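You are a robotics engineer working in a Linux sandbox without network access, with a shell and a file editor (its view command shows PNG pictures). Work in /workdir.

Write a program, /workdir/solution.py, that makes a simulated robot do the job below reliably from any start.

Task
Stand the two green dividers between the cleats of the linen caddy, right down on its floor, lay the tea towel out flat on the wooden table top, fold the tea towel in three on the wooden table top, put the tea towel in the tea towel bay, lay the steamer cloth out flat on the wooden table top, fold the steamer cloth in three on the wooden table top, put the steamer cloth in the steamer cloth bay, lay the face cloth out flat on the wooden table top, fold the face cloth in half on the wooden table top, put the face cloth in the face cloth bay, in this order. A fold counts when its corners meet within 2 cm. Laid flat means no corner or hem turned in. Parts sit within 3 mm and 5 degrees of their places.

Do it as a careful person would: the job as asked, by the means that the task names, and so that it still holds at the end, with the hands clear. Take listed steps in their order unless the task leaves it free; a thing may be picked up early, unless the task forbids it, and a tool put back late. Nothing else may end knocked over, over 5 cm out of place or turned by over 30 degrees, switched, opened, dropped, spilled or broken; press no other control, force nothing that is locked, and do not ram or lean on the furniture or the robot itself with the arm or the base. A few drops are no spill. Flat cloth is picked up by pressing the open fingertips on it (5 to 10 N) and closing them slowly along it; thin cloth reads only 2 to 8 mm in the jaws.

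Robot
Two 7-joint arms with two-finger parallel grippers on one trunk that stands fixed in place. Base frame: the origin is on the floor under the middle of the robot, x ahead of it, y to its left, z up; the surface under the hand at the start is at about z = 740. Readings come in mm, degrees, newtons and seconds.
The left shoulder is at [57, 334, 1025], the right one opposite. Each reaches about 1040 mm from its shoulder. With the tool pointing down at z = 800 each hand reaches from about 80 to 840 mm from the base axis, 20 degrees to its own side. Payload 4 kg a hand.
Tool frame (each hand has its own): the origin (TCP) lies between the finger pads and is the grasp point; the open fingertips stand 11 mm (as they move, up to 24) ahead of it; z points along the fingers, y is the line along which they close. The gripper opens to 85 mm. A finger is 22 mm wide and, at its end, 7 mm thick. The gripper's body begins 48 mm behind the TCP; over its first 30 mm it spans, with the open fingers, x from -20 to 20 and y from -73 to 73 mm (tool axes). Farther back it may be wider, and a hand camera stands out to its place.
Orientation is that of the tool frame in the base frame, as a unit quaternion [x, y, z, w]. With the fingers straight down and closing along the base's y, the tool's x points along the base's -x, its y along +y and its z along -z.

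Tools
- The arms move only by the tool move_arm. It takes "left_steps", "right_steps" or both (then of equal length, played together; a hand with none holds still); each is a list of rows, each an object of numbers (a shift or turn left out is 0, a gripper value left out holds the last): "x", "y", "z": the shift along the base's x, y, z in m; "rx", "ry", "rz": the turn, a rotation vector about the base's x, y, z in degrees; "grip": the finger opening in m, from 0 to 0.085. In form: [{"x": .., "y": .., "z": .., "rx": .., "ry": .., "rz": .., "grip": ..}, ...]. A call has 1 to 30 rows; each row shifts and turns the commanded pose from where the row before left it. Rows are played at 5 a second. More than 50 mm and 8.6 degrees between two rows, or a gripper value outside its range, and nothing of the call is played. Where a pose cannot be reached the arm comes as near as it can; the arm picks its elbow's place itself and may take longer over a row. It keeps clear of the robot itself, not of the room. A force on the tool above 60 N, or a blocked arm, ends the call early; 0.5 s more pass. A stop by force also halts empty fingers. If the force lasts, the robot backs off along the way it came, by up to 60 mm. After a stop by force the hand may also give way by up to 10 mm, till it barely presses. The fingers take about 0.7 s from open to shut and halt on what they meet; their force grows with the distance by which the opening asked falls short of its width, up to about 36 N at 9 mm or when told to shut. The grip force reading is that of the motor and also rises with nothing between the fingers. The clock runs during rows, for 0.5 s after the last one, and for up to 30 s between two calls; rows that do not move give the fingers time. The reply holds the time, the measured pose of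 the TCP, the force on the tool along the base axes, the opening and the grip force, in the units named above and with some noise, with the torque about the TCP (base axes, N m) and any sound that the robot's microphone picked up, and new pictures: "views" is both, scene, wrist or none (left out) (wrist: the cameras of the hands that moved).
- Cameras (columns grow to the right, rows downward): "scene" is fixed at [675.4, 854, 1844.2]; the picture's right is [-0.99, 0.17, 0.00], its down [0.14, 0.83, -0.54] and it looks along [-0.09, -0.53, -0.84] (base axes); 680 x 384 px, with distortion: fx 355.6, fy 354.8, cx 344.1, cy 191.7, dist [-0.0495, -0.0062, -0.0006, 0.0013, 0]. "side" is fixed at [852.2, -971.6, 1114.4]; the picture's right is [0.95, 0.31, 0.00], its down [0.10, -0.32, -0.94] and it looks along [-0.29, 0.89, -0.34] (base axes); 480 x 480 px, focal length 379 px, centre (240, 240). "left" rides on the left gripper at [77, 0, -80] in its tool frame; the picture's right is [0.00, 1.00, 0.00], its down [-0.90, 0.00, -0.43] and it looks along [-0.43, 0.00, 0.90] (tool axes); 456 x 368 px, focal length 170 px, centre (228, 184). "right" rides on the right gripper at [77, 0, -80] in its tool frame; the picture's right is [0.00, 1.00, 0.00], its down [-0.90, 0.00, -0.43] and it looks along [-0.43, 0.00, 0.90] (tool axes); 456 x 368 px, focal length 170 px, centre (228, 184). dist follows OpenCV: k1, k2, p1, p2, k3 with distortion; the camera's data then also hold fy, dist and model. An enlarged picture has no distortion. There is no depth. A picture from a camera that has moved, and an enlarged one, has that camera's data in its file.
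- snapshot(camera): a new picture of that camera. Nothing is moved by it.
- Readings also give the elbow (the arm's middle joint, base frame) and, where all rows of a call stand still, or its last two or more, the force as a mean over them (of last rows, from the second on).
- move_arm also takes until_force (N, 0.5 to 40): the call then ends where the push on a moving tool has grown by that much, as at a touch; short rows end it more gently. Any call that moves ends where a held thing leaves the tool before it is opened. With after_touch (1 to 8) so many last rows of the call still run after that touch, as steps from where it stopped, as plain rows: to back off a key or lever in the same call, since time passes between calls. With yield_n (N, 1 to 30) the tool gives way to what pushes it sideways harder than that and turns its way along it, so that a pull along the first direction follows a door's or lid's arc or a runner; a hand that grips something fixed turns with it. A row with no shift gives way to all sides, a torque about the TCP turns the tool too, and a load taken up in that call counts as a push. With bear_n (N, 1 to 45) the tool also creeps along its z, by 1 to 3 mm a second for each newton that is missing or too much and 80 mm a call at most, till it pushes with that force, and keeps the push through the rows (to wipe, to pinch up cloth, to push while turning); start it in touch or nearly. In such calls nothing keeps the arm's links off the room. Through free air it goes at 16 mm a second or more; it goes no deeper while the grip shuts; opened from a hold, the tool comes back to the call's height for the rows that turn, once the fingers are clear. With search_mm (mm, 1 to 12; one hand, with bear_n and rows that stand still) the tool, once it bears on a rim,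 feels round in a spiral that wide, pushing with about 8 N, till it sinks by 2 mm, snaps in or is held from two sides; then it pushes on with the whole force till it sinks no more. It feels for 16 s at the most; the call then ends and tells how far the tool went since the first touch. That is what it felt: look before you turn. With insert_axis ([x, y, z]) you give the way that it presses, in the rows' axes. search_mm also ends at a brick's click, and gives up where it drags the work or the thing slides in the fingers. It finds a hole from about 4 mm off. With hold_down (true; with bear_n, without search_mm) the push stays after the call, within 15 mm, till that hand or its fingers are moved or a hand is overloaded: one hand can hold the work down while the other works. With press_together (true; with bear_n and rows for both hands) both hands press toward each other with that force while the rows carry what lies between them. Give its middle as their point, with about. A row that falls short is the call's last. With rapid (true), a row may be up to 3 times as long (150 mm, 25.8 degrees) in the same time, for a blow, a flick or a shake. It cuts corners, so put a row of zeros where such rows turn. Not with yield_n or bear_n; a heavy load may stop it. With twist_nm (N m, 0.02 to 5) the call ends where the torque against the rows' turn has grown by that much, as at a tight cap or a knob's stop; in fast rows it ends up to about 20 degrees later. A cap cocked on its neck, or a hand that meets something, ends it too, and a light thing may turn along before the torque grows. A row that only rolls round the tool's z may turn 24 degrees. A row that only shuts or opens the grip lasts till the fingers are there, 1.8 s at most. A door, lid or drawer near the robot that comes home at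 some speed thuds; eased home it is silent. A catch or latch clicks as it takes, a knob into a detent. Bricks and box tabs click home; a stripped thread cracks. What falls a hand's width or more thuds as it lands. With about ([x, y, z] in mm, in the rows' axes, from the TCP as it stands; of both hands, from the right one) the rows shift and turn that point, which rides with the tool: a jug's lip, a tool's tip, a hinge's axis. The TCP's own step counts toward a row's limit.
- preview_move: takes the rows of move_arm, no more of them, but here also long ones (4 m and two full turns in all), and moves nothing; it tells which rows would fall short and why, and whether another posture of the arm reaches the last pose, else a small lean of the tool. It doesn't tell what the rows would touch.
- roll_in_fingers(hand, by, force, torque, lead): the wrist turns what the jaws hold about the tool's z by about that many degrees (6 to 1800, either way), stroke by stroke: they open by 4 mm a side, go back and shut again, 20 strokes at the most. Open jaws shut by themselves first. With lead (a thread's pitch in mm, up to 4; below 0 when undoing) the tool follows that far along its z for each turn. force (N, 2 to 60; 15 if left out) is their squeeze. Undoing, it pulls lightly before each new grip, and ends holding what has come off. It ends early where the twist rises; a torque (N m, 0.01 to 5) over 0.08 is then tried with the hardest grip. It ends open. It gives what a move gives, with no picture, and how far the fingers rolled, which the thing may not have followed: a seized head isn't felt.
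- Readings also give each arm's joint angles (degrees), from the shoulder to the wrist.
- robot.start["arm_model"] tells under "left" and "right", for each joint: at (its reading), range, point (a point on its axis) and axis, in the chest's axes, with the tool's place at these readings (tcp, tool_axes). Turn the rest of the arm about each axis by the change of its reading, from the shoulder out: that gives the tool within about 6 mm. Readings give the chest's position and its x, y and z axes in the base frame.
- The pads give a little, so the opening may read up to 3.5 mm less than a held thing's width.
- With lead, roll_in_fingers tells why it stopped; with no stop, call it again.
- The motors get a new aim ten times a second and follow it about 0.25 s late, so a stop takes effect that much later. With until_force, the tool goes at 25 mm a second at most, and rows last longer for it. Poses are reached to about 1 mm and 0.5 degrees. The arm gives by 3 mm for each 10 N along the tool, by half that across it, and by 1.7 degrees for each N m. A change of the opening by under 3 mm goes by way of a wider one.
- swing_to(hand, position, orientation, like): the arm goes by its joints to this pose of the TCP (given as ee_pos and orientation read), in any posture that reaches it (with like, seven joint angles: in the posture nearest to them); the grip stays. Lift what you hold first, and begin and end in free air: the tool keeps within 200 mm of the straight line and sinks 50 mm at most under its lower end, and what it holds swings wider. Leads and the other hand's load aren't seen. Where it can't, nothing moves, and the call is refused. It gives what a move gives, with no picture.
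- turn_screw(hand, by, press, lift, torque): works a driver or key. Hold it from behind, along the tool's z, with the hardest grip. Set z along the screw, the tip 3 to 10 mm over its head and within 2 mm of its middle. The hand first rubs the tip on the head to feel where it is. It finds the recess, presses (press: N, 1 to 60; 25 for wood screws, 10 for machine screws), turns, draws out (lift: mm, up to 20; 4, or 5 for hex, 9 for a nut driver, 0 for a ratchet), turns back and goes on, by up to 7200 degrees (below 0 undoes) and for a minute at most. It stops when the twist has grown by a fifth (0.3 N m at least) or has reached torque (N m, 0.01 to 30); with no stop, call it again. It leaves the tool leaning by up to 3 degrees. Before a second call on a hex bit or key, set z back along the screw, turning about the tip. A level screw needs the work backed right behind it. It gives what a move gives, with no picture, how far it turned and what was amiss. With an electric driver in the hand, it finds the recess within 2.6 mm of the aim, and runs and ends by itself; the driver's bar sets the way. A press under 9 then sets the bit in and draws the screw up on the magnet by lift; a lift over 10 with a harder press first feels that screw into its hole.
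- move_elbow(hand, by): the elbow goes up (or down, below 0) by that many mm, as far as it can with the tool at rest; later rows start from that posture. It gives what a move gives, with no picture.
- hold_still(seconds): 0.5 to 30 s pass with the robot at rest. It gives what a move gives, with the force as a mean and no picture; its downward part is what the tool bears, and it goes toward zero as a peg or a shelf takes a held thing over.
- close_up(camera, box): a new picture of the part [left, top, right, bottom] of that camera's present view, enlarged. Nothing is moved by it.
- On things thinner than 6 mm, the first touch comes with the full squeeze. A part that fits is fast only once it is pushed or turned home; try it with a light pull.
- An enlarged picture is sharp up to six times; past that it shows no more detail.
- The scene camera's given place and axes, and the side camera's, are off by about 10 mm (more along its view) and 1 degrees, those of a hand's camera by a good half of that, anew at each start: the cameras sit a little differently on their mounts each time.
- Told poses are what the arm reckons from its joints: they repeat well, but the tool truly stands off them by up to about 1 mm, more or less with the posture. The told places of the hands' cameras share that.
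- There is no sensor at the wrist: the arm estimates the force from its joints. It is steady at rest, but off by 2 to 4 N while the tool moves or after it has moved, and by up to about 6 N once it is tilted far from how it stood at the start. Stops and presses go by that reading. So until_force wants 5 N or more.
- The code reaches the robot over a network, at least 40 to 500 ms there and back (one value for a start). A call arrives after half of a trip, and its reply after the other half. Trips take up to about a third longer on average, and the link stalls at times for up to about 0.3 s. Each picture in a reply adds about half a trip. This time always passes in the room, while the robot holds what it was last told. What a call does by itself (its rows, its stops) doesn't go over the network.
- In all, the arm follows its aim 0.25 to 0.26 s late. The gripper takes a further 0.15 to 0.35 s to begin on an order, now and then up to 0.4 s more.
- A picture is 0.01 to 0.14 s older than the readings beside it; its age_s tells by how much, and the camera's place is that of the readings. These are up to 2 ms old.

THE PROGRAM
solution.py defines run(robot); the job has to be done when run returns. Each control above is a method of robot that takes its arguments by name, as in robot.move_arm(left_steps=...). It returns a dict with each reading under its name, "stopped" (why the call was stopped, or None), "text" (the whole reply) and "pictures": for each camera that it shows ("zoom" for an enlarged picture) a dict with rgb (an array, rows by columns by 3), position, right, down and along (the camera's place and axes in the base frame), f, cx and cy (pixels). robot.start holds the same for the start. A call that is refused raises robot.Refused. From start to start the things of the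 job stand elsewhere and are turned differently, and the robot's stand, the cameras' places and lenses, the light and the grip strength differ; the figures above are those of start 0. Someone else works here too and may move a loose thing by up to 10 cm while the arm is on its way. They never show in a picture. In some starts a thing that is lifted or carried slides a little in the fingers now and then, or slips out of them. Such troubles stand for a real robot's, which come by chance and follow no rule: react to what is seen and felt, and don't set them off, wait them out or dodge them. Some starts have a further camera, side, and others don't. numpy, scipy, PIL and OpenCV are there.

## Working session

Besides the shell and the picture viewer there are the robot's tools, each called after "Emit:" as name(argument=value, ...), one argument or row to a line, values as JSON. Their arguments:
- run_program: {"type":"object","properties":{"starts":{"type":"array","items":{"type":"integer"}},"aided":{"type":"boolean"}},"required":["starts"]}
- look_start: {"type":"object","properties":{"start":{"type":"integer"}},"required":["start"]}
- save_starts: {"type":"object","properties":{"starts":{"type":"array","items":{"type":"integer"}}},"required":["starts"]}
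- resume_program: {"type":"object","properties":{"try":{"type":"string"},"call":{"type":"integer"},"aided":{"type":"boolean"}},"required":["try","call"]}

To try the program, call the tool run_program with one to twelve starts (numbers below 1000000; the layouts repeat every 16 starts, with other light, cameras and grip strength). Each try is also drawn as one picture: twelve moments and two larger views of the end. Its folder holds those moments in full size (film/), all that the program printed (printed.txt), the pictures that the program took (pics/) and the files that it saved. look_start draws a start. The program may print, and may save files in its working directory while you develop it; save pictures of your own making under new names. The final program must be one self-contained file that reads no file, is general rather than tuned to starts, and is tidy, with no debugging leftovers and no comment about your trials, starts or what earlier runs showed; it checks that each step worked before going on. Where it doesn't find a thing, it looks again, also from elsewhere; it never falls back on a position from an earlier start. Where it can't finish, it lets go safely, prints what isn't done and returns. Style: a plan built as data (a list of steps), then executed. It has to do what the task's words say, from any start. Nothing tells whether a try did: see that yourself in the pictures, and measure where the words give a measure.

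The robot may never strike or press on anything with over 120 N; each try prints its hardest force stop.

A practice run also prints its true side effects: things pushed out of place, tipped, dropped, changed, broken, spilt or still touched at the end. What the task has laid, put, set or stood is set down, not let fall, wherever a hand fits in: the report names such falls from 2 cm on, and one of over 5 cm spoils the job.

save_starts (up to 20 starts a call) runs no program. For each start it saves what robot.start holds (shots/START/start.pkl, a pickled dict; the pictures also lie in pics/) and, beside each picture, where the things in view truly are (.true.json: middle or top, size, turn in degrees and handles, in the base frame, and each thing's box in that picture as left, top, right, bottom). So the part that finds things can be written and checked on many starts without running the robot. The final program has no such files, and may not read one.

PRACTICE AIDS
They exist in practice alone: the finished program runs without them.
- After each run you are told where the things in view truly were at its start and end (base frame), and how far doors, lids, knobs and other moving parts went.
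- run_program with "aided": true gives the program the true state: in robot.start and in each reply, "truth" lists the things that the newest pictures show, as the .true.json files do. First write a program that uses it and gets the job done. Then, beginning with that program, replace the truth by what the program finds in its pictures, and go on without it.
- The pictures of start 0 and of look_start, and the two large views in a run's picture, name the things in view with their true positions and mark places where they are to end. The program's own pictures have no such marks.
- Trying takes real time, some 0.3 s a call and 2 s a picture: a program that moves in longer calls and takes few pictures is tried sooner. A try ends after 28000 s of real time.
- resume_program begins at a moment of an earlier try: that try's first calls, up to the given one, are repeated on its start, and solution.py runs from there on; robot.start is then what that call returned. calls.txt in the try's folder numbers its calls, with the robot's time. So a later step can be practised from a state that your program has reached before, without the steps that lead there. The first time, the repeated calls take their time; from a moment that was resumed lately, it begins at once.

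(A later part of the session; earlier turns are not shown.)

View /tmp/m0.png

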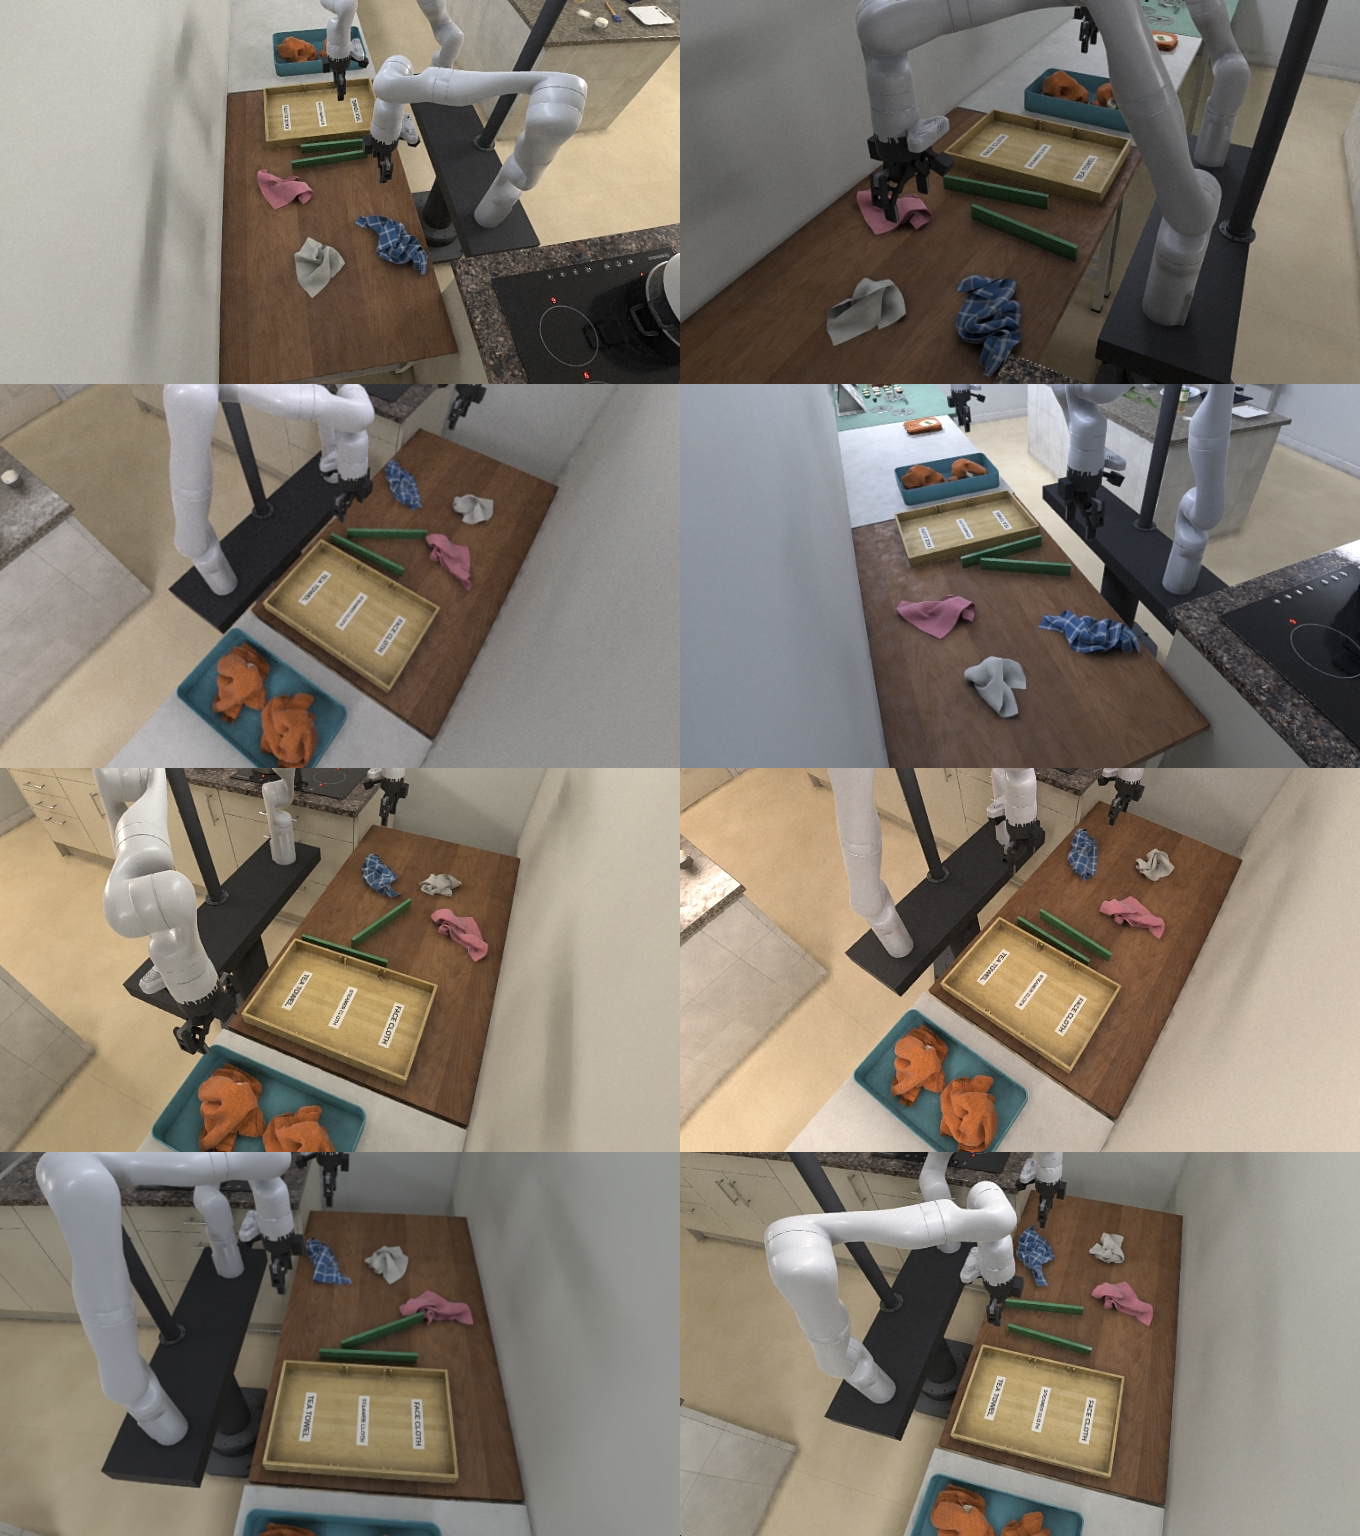

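View /tmp/m1.png

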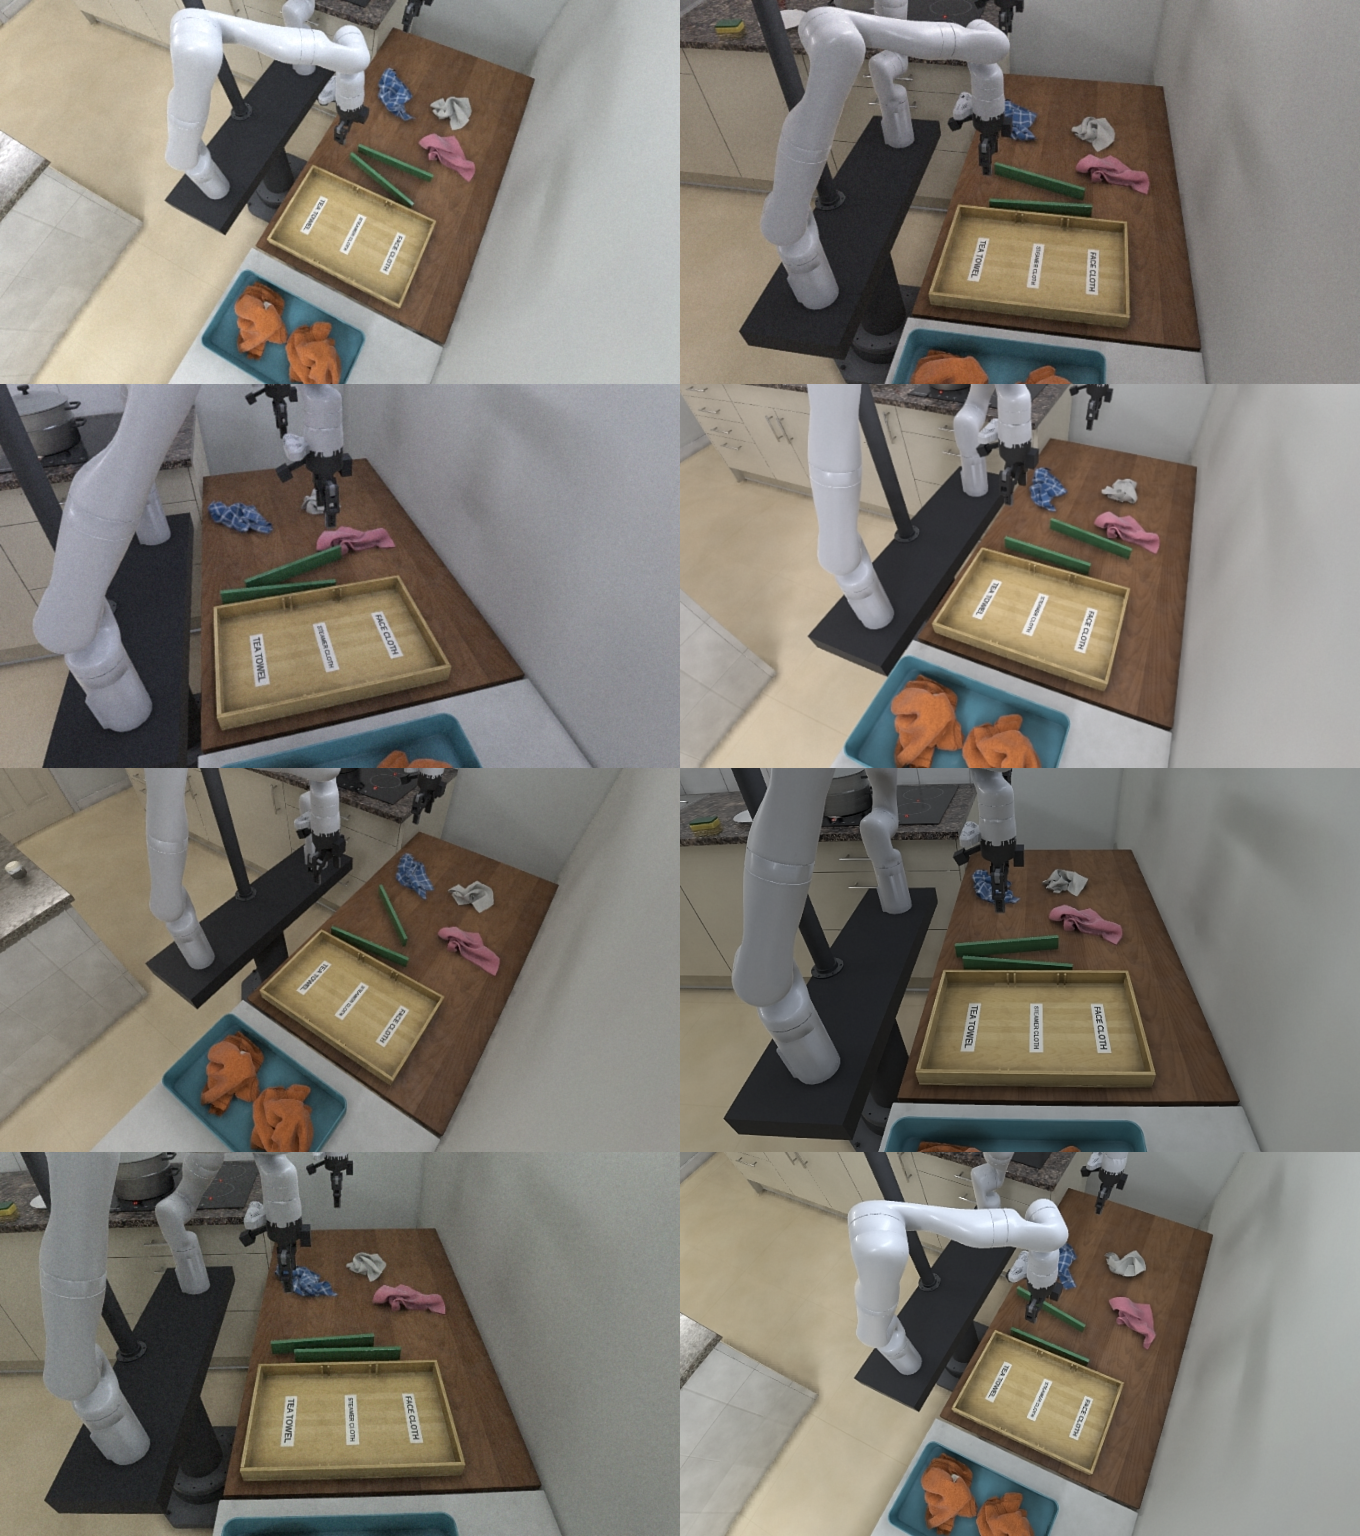

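```bash
mkdir -p /workdir/dev; cd /workdir; cat > dev/base.py <<'E'
import math, time, pickle, json
import numpy as np, cv2
from scipy.spatial.transform import Rotation as Rot

DOWN = Rot.from_quat([0, 1, 0, 0])
def tool(yaw=0.0, pitch=0.0):
    return Rot.from_euler('z', yaw, degrees=True) * Rot.from_euler('y', pitch, degrees=True) * DOWN

class Bot:
    def __init__(s, robot):
        s.r = robot; s.last = robot.start
        s.p = {h: np.array(robot.start[h + '_ee_pos'], float) for h in ('left', 'right')}
        s.R = {h: Rot.from_quat(robot.start[h + '_orientation']) for h in ('left', 'right')}
    def sync(s):
        for h in s.p:
            s.p[h] = np.array(s.last[h + '_ee_pos'], float); s.R[h] = Rot.from_quat(s.last[h + '_orientation'])
    def go(s, left=None, right=None, step=45, n=None, **kw):
        """each: list of (pos, rot, grip) waypoints"""
        g = {h: v for h, v in (('left', left), ('right', right)) if v is not None}
        g = {h: (v if isinstance(v, list) else [v]) for h, v in g.items()}
        rows = {h: [] for h in g}
        for i in range(max(len(v) for v in g.values())):
            seg = {}
            m = 1
            for h, v in g.items():
                w = v[i] if i < len(v) else (None, None, None)
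                p, R, gr = (tuple(w) + (None, None))[:3]
                p = s.p[h] if p is None else np.array(p, float); R = s.R[h] if R is None else R
                d = p - s.p[h]; rv = (R * s.R[h].inv()).as_rotvec(degrees=True)
                m = max(m, math.ceil(np.linalg.norm(d) / step), math.ceil(np.linalg.norm(rv) / 8.3))
                seg[h] = (d, rv, gr); s.p[h] = p; s.R[h] = R
            if n: m = max(m, n)
            for h, (d, rv, gr) in seg.items():
                for k in range(m):
                    row = dict(zip(('x', 'y', 'z', 'rx', 'ry', 'rz'), map(float, list(d / m / 1000) + list(rv / m))))
                    if gr is not None: row['grip'] = gr / 1000
                    rows[h].append(row)
        N = len(next(iter(rows.values())))
        views = kw.pop('views', 'none')
        for a in range(0, N, 30):
            t = time.time()
            s.last = s.r.move_arm(**{h + '_steps': rows[h][a:a + 30] for h in rows}, views=views if a + 30 >= N else 'none', **kw)
            print('move %d rows real %.1f clock %.1f' % (min(30, N - a), time.time() - t, s.last['clock']), s.last['stopped'], [(h, s.last[h + '_ee_pos'], s.last[h + '_force'], s.last[h + '_opening']) for h in rows])
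            if s.last['stopped']:
                s.sync(); break
        return s.last
    def truth(s, name):
        return [t for t in s.last['truth'] if t['name'] == name]
E
cat > dev/e1.py <<'E'
def run(robot):
    b = Bot(robot)
    print(robot.start['truth'])
    b.go(left=([430, 385, 950], tool()), right=([560, -260, 1000], tool()), views='both')
    print(b.last['text'])
    t=time.time(); r = robot.close_up(camera='left', box=[114, 0, 342, 184]); print(time.time()-t, r['text'], {k:v for k,v in r['pictures']['zoom'].items() if k!='rgb'}, r['pictures']['zoom']['rgb'].shape)
    t=time.time(); r = robot.close_up(camera='scene', box=[240, 150, 440, 310]); print(time.time()-t, r['text'], {k:v for k,v in r['pictures']['zoom'].items() if k!='rgb'}, r['pictures']['zoom']['rgb'].shape)
    t=time.time(); r = robot.close_up(camera='left', box=[0, 0, 456, 368]); print(time.time()-t, r['text'], {k:v for k,v in r['pictures']['zoom'].items() if k!='rgb'}, r['pictures']['zoom']['rgb'].shape)
    b.go(left=([690, 400, 900], tool()), right=([520, -150, 900], tool()), views='wrist')
    r = robot.close_up(camera='left', box=[114, 40, 342, 224])
    r = robot.close_up(camera='right', box=[114, 40, 342, 224])
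    b.go(left=([764, 107, 900], tool()), right=([520, -370, 900], tool()), views='wrist')
    r = robot.close_up(camera='left', box=[114, 40, 342, 224])
    r = robot.close_up(camera='right', box=[114, 40, 342, 224])
    t=time.time(); r = robot.snapshot(camera='left'); print(time.time()-t, r['text'], r.keys())
E
cat dev/base.py dev/e1.py > solution.py
```

```text
(no output)
```

Emit:
run_program(
  starts=[0],
  aided=true,
)

```text
start 0: the program ran to its end; ended at 9 s after 11 calls; force stops 0; side effects: none; picture: runs/002_start0/film.png
truly, at the start (base frame, mm): caddy divider middle [584.0, 6.0, 761.0], turned 3.0 degrees; caddy divider middle [542.0, -59.0, 761.0], turned -1.0 degrees; tea towel middle [402.0, 385.0, 756.0], its own corners [[360.0, 509.0, 759.0], [326.0, 453.0, 741.0], [536.0, 284.0, 741.0], [403.0, 390.0, 768.0]], 26% lying open; wooden table top top [651.0, 150.0, 740.0], turned -90.0 degrees; tea towel bay top [434.0, -260.0, 746.0], turned -90.0 degrees; steamer cloth middle [671.0, 411.0, 756.0], its own corners [[641.0, 472.0, 743.0], [671.0, 373.0, 741.0], [701.0, 314.0, 741.0], [711.0, 525.0, 741.0]], 32% lying open; steamer cloth bay top [588.0, -260.0, 746.0], turned -90.0 degrees; face cloth middle [764.0, 107.0, 757.0], its own corners [[705.0, 182.0, 743.0], [727.0, 60.0, 743.0], [847.0, 4.0, 743.0], [809.0, 192.0, 744.0]], 34% lying open; face cloth bay top [738.0, -260.0, 746.0], turned -90.0 degrees; linen caddy middle [584.0, -260.0, 762.0], turned -90.0 degrees
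truly, at the end (base frame, mm): caddy divider middle [584.0, 6.0, 761.0], turned 3.0 degrees; caddy divider middle [542.0, -59.0, 761.0], turned -1.0 degrees; tea towel middle [402.0, 385.0, 756.0], its own corners [[360.0, 509.0, 759.0], [326.0, 453.0, 741.0], [536.0, 284.0, 741.0], [403.0, 390.0, 768.0]], 26% lying open; wooden table top top [651.0, 150.0, 740.0], turned -90.0 degrees; tea towel bay top [434.0, -260.0, 746.0], turned -90.0 degrees; steamer cloth middle [671.0, 411.0, 756.0], its own corners [[641.0, 472.0, 743.0], [671.0, 373.0, 741.0], [701.0, 314.0, 741.0], [711.0, 525.0, 741.0]], 32% lying open; steamer cloth bay top [588.0, -260.0, 746.0], turned -90.0 degrees; face cloth middle [764.0, 107.0, 757.0], its own corners [[705.0, 182.0, 743.0], [727.0, 60.0, 743.0], [847.0, 4.0, 743.0], [809.0, 192.0, 744.0]], 34% lying open; face cloth bay top [738.0, -260.0, 746.0], turned -90.0 degrees; linen caddy middle [584.0, -260.0, 762.0], turned -90.0 degrees; orange t-shirt middle [455.0, -644.0, 777.0], its own corners (two of the hem, then the upper outer ends) [[385.0, -646.0, 747.0], [446.0, -647.0, 746.0], [485.0, -741.0, 746.0], [398.0, -566.0, 751.0]], the middle of its top edge [540.0, -643.0, 748.0], 19% lying open; washing basket middle [553.0, -655.0, 777.0], turned -90.0 degrees; orange t-shirt middle [657.0, -663.0, 778.0], its own corners (two of the hem, then the upper outer ends) [[641.0, -706.0, 746.0], [644.0, -640.0, 746.0], [640.0, -573.0, 746.0], [696.0, -721.0, 746.0]], the middle of its top edge [661.0, -626.0, 793.0], 18% lying open
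truly, parts that move: hob four zone key slides from 0 (shut) to 2 (open) mm: -0 at the start, -0 to -0 on the way, -0 at the end
], 'size': [300.0, 158.0], 'yaw': -90.0}, {'name': 'linen caddy', 'centre': [584.0, -260.0, 762.0], 'size': [316.0, 481.0, 45.0], 'yaw': -90.0, 'tilt': 0, 'foot_top_z': [740.0, 785.0]}]
move 4 rows real 5.4 clock 1.4 None [('left', [430.2, 385.4, 949.5], [-2.2, -0.6, 1.0], 85.1), ('right', [560.3, -260.2, 1000.3], [0.0, -1.1, -1.5], 85.1)]
clock: 1.4
left_ee_pos: [430.2, 385.4, 949.5]
left_orientation: [0.0, 1.0, -0.003, -0.001]
left_force: [-2.2, -0.6, 1.0]
left_wrist_torque: [0.02, -0.37, 0.12]
left_opening: 85.1
left_finger_force: 0.0
left_joint angles: [-53.6, 28.5, -63.7, 106.2, 28.3, 63.3, 159.3]
left_elbow: [169.1, 493.2, 1397.1]
right_ee_pos: [560.3, -260.2, 1000.3]
right_orientation: [0.0, 1.0, 0.002, 0.0]
right_force: [0.0, -1.1, -1.5]
right_wrist_torque: [0.25, 0.19, 0.14]
right_opening: 85.1
right_finger_force: 0.1
right_joint angles: [-9.5, 31.9, -29.5, 76.0, 15.3, 76.0, 160.1]
right_elbow: [275.2, -371.8, 1383.8]
left joints allow a turn about the tool's z of: [60.0, -360.0]
right joints allow a turn about the tool's z of: [360.0, -50.0]
chest position: [-0.1, 0.0, 1024.8]
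chest axes: [[1.0, 0.0, 0.0], [0.0, 1.0, 0.0], [0.0, 0.0, 1.0]]
1.791384220123291 2.00 times; it has an f, cx and cy of its own {'position': array([ 353.1,  384.8, 1029.3]), 'right': array([-4.0e-04,  1.0e+00, -2.6e-03]), 'down': array([0.9033, 0.0015, 0.4289]), 'along': array([ 0.4289, -0.0022, -0.9033]), 'f': 340.3, 'cx': 228.0, 'cy': 368.0, 'age_s': 0.019} (368, 456, 3)
1.5858252048492432 2.38 times; it has an f, cx and cy of its own {'position': array([ 675.4,  854. , 1844.2]), 'right': array([-0.986 ,  0.1668,  0.    ]), 'down': array([ 0.1408,  0.8326, -0.5357]), 'along': array([-0.0894, -0.5282, -0.8444]), 'f': 844.8, 'cx': 350.3, 'cy': 99.7, 'age_s': 0.096} (385, 680, 3)
1.0887081623077393 1.00 times; it has an f, cx and cy of its own {'position': array([ 353.2,  384.7, 1029.4]), 'right': array([-5.0e-04,  1.0e+00, -2.3e-03]), 'down': array([0.9033, 0.0015, 0.4291]), 'along': array([ 0.4291, -0.0018, -0.9033]), 'f': 170.2, 'cx': 228.0, 'cy': 184.0, 'age_s': 0.05} (368, 456, 3)
move 6 rows real 5.6 clock 4.4 None [('left', [689.5, 399.6, 900.0], [-0.8, -0.3, 1.2], 85.1), ('right', [520.0, -149.5, 900.0], [-1.1, -0.7, -1.2], 85.1)]
move 7 rows real 7.4 clock 7.7 None [('left', [750.9, 155.1, 900.7], [-1.2, -0.8, 0.4], 85.1), ('right', [519.6, -338.6, 899.9], [0.9, 0.2, -0.4], 85.1)]
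1.1815290451049805 taken dict_keys(['stopped', 'text', 'taken', 'truth', 'pictures'])
```

```bash
cd /workdir; ls -R runs/002_start0; cat runs/002_start0/calls.txt; cat > dev/mont.py <<'E'
import sys
from PIL import Image, ImageDraw
def mont(files, out='/tmp/m.png', cols=3, scale=1.0):
    ims=[Image.open(f).convert('RGB') for f in files]
    ims=[i.resize((int(i.width*scale),int(i.height*scale)),Image.LANCZOS) for i in ims]
    w=max(i.width for i in ims);h=max(i.height for i in ims)
    cols=min(cols,len(ims))
    W=Image.new('RGB',(w*cols,h*((len(ims)+cols-1)//cols)))
    for k,(i,f) in enumerate(zip(ims,files)):
        d=ImageDraw.Draw(i); t=f.split('/')[-1][:-4]; d.rectangle([0,0,6*len(t)+4,12],fill=(0,0,0)); d.text((2,0),t,fill=(255,255,0))
        W.paste(i,((k%cols)*w,(k//cols)*h))
    W.save(out)
if __name__=='__main__':
    mont(sys.argv[3:],cols=int(sys.argv[1]),scale=float(sys.argv[2]))
E
python3 dev/mont.py 3 1 $(ls runs/002_start0/pics/*.png | grep -v -e 000_ -e side -e scene)
```

```text
runs/002_start0:
calls.txt
film
film.png
pics
printed.txt
solution.py

runs/002_start0/film:
00_0s.png
01_0s.png
02_1s.png
03_1s.png
04_1s.png
05_1s.png
06_8s.png
07_8s.png
08_8s.png
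09_8s.png
10_9s.png
11_9s.png

runs/002_start0/pics:
000_left.json
000_left.png
000_right.json
000_right.png
000_scene.json
000_scene.png
000_side.json
000_side.png
001_left.json
001_left.png
001_right.json
001_right.png
001_scene.json
001_scene.png
002_zoom.json
002_zoom.png
003_zoom.json
003_zoom.png
004_zoom.json
004_zoom.png
005_left.json
005_left.png
005_right.json
005_right.png
006_zoom.json
006_zoom.png
007_zoom.json
007_zoom.png
008_left.json
008_left.png
008_right.json
008_right.png
010_zoom.json
010_zoom.png
011_zoom.json
011_zoom.png
012_left.json
012_left.png
1 1.4 s move_arm
2 1.9 s close_up
3 2.1 s close_up
4 2.4 s close_up
5 4.4 s move_arm
6 4.7 s close_up
7 5.0 s close_up
8 7.7 s move_arm
9 8.0 s close_up
10 8.3 s close_up
11 8.6 s snapshot
```

View /tmp/m.png

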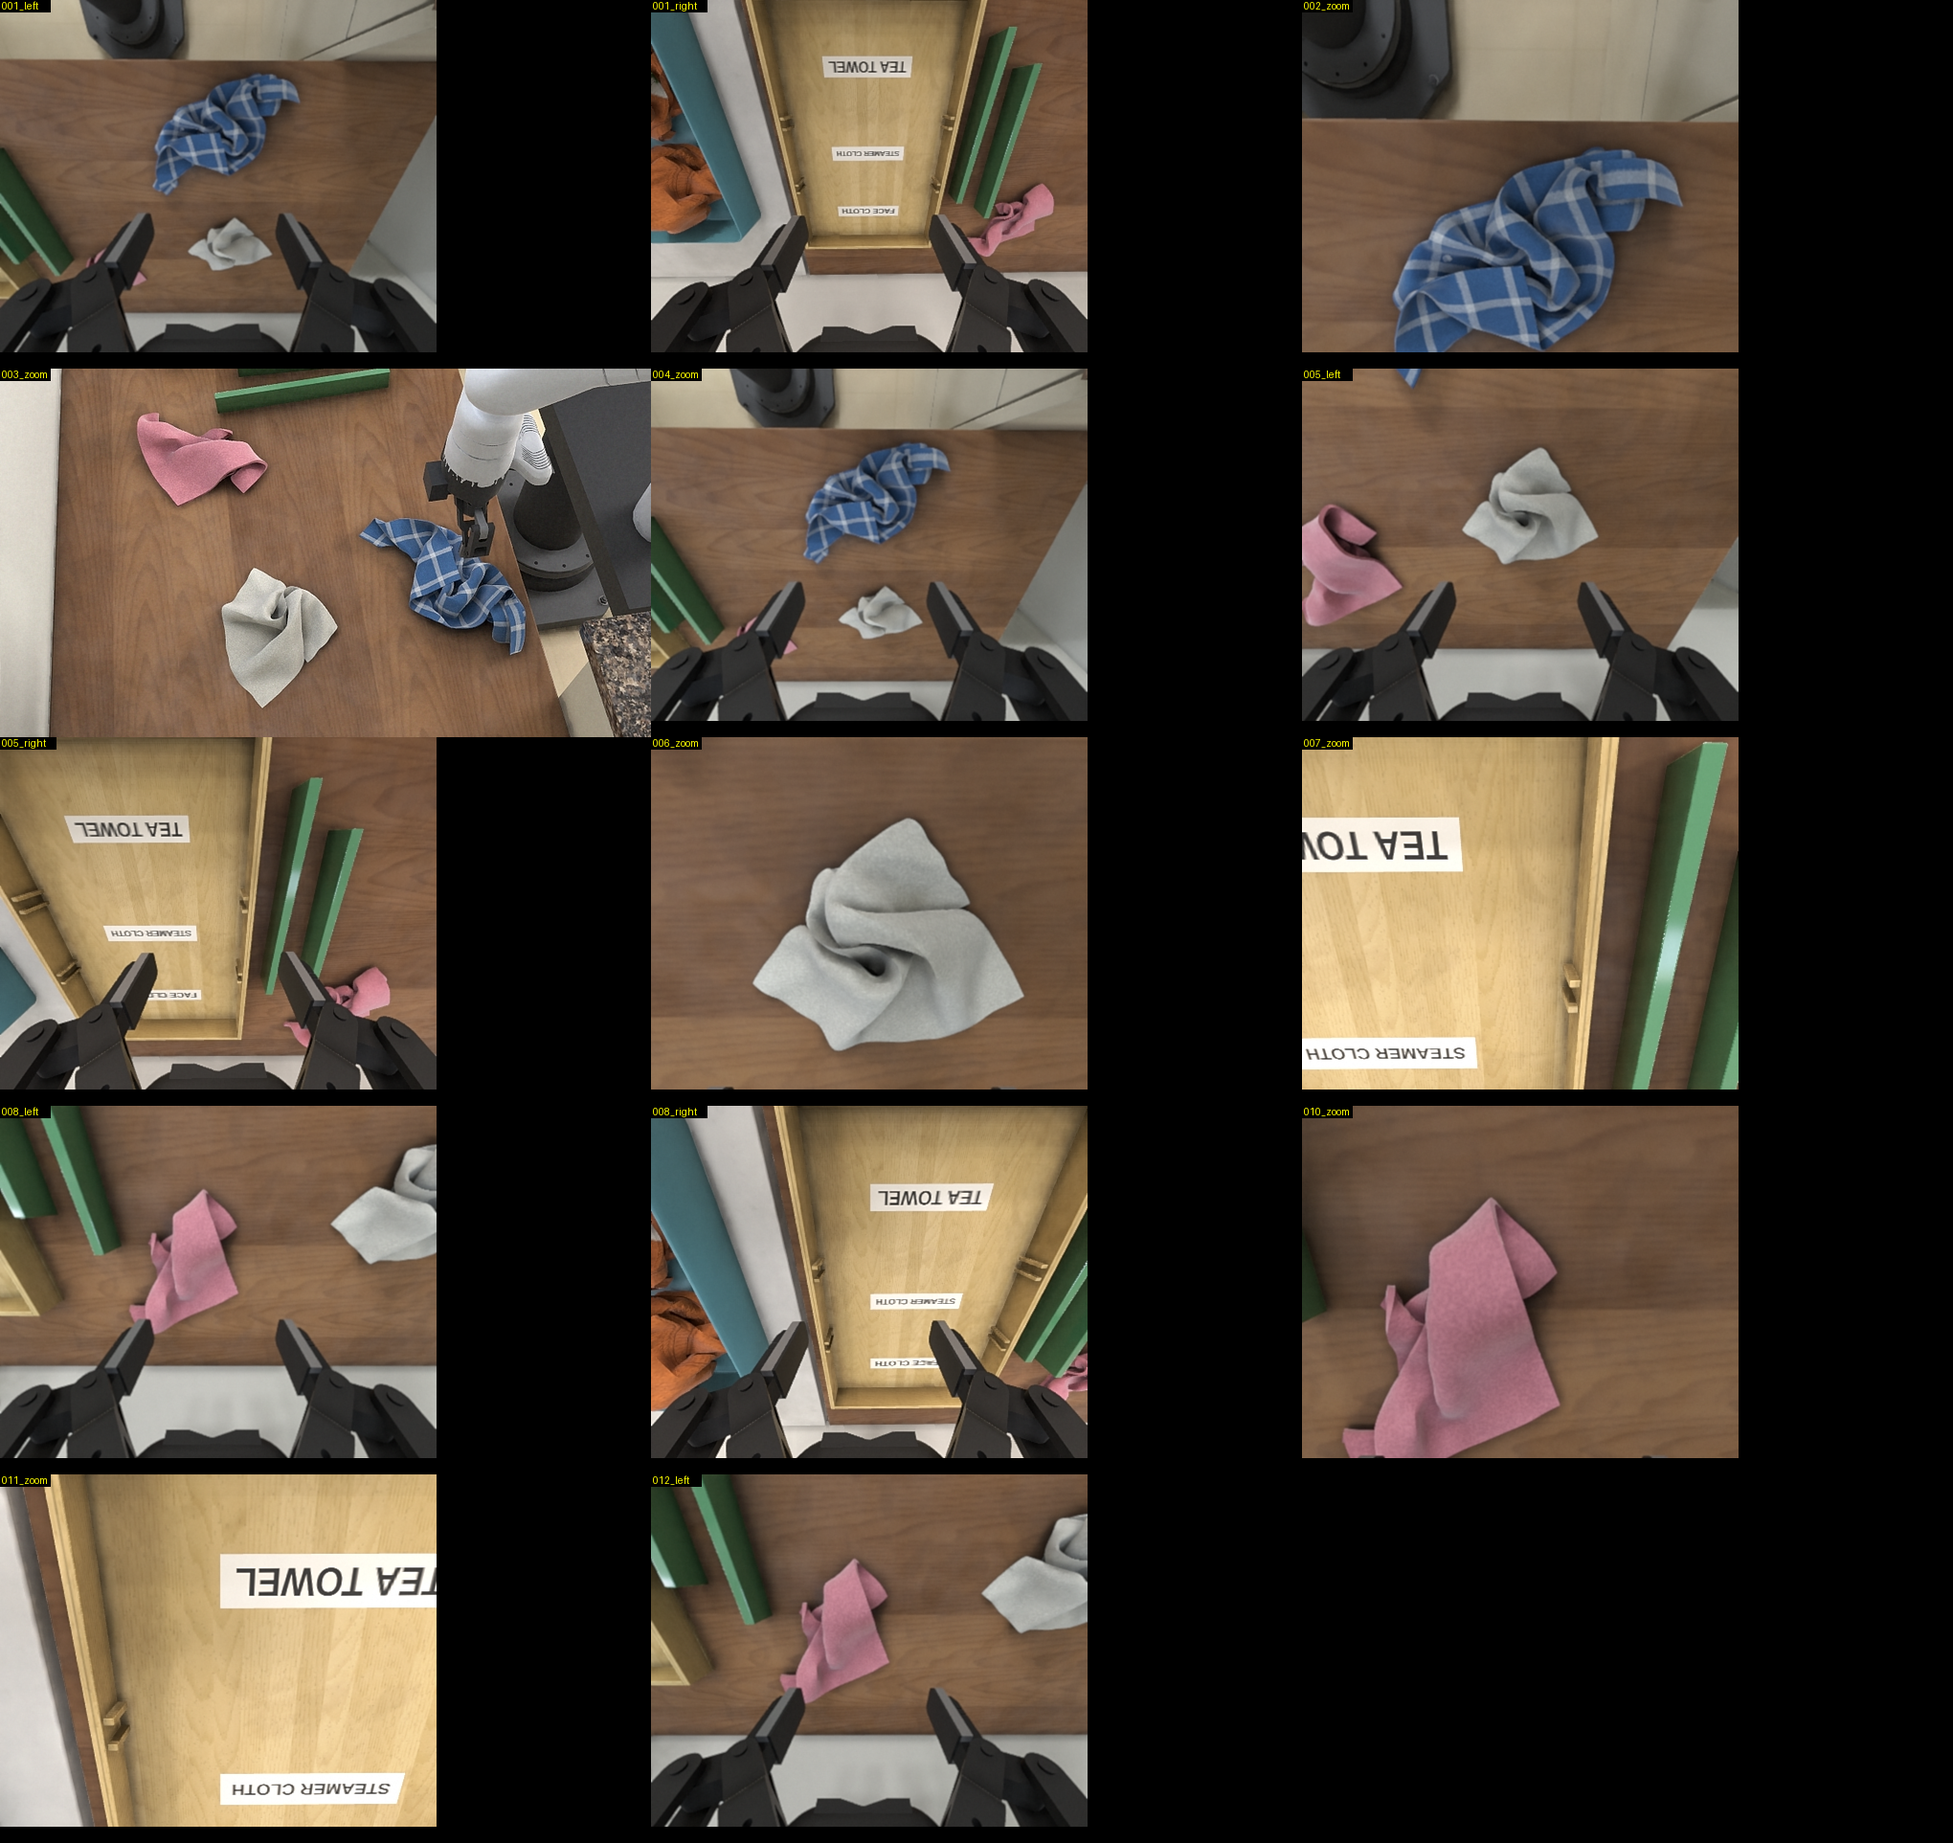

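```bash
cd /workdir; cat >> dev/base.py <<'E'
    def corners(s, name):
        t = s.truth(name)
        if not t: return None
        print('   ', name, t[0]['own_corners'], t[0]['lies_open'], t[0]['top_z'])
        return np.array(t[0]['own_corners'])
    def zoom(s, cam, P, half):
        c = s.r.start['pictures'][cam] if cam in ('scene', 'side') else None
        d = np.array(P) - c['position']; z = d @ c['along']
        u = c['cx'] + c['f'] * (d @ c['right']) / z; v = c['cy'] + c['f'] * (d @ c['down']) / z
        H, W = c['rgb'].shape[:2]; hv = c['f'] * half / z; hu = hv * W / H
        box = [int(max(0, u - hu)), int(max(0, v - hv)), int(min(W, u + hu)), int(min(H, v + hv))]
        r = s.r.close_up(camera=cam, box=box)
        if 'truth' in r: s.last = dict(s.last, truth=r['truth'])
        return r
def ext(w): return 11 + math.sqrt(57.5 ** 2 - (w / 2 - 5.5) ** 2) - 44
def V(*a): return np.array(a, float)
E
cat > dev/e2.py <<'E'
def run(robot):
    b = Bot(robot)
    c = b.corners('tea towel')
    m = np.array(b.truth('tea towel')[0]['centre'])
    k = int(np.argmax([np.linalg.norm((q - m)[:2]) - 3 * (q[2] - 741) for q in c]))
    d = (m - c[k])[:2]; d /= np.linalg.norm(d)
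    p = c[k][:2] + 15 * d
    yaw = (math.degrees(math.atan2(d[1], d[0])) - 90 + 90) % 180 - 90
    print(k, p, yaw)
    b.go(left=([*p, 820], tool(yaw), 40), right=([450, -300, 1050],))
    print(b.last['text'])
    b.go(left=([*p, 740 + ext(40) + 8],))
    b.go(left=([*p, 740 + ext(40) - 6],), step=2, until_force=7, views='wrist')
    print(b.last['text'])
    b.sync()
    b.zoom('side', [*p, 760], 100)
    b.go(left=[(None, None, g) for g in (34, 28, 22, 16, 10, 4, 0, 0, 0)], bear_n=7, views='wrist')
    print(b.last['text'])
    b.sync()
    b.zoom('side', [*p, 760], 100)
    b.go(left=([*p, 900],), views='wrist')
    b.zoom('side', [*p, 860], 200)
    b.go(left=([520, 250, 1300],), views='wrist')
    print(b.last['text'])
    b.zoom('side', [520, 250, 1030], 320)
    b.corners('tea towel')
    robot.hold_still(seconds=2)
    b.zoom('side', [520, 250, 1030], 320)
    b.corners('tea towel')
    b.zoom('scene', [520, 250, 1030], 320)
    b.go(left=([400, 650, 1290],))
    b.go(left=[([400, 650, 1220],), ([420, 450, 950],), ([450, 200, 790],), ([450, 150, 775],)], step=30, views='wrist')
    b.zoom('scene', [430, 400, 740], 300)
    b.corners('tea towel')
E
cat dev/base.py dev/e2.py > solution.py
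```

```text
(no output)
```

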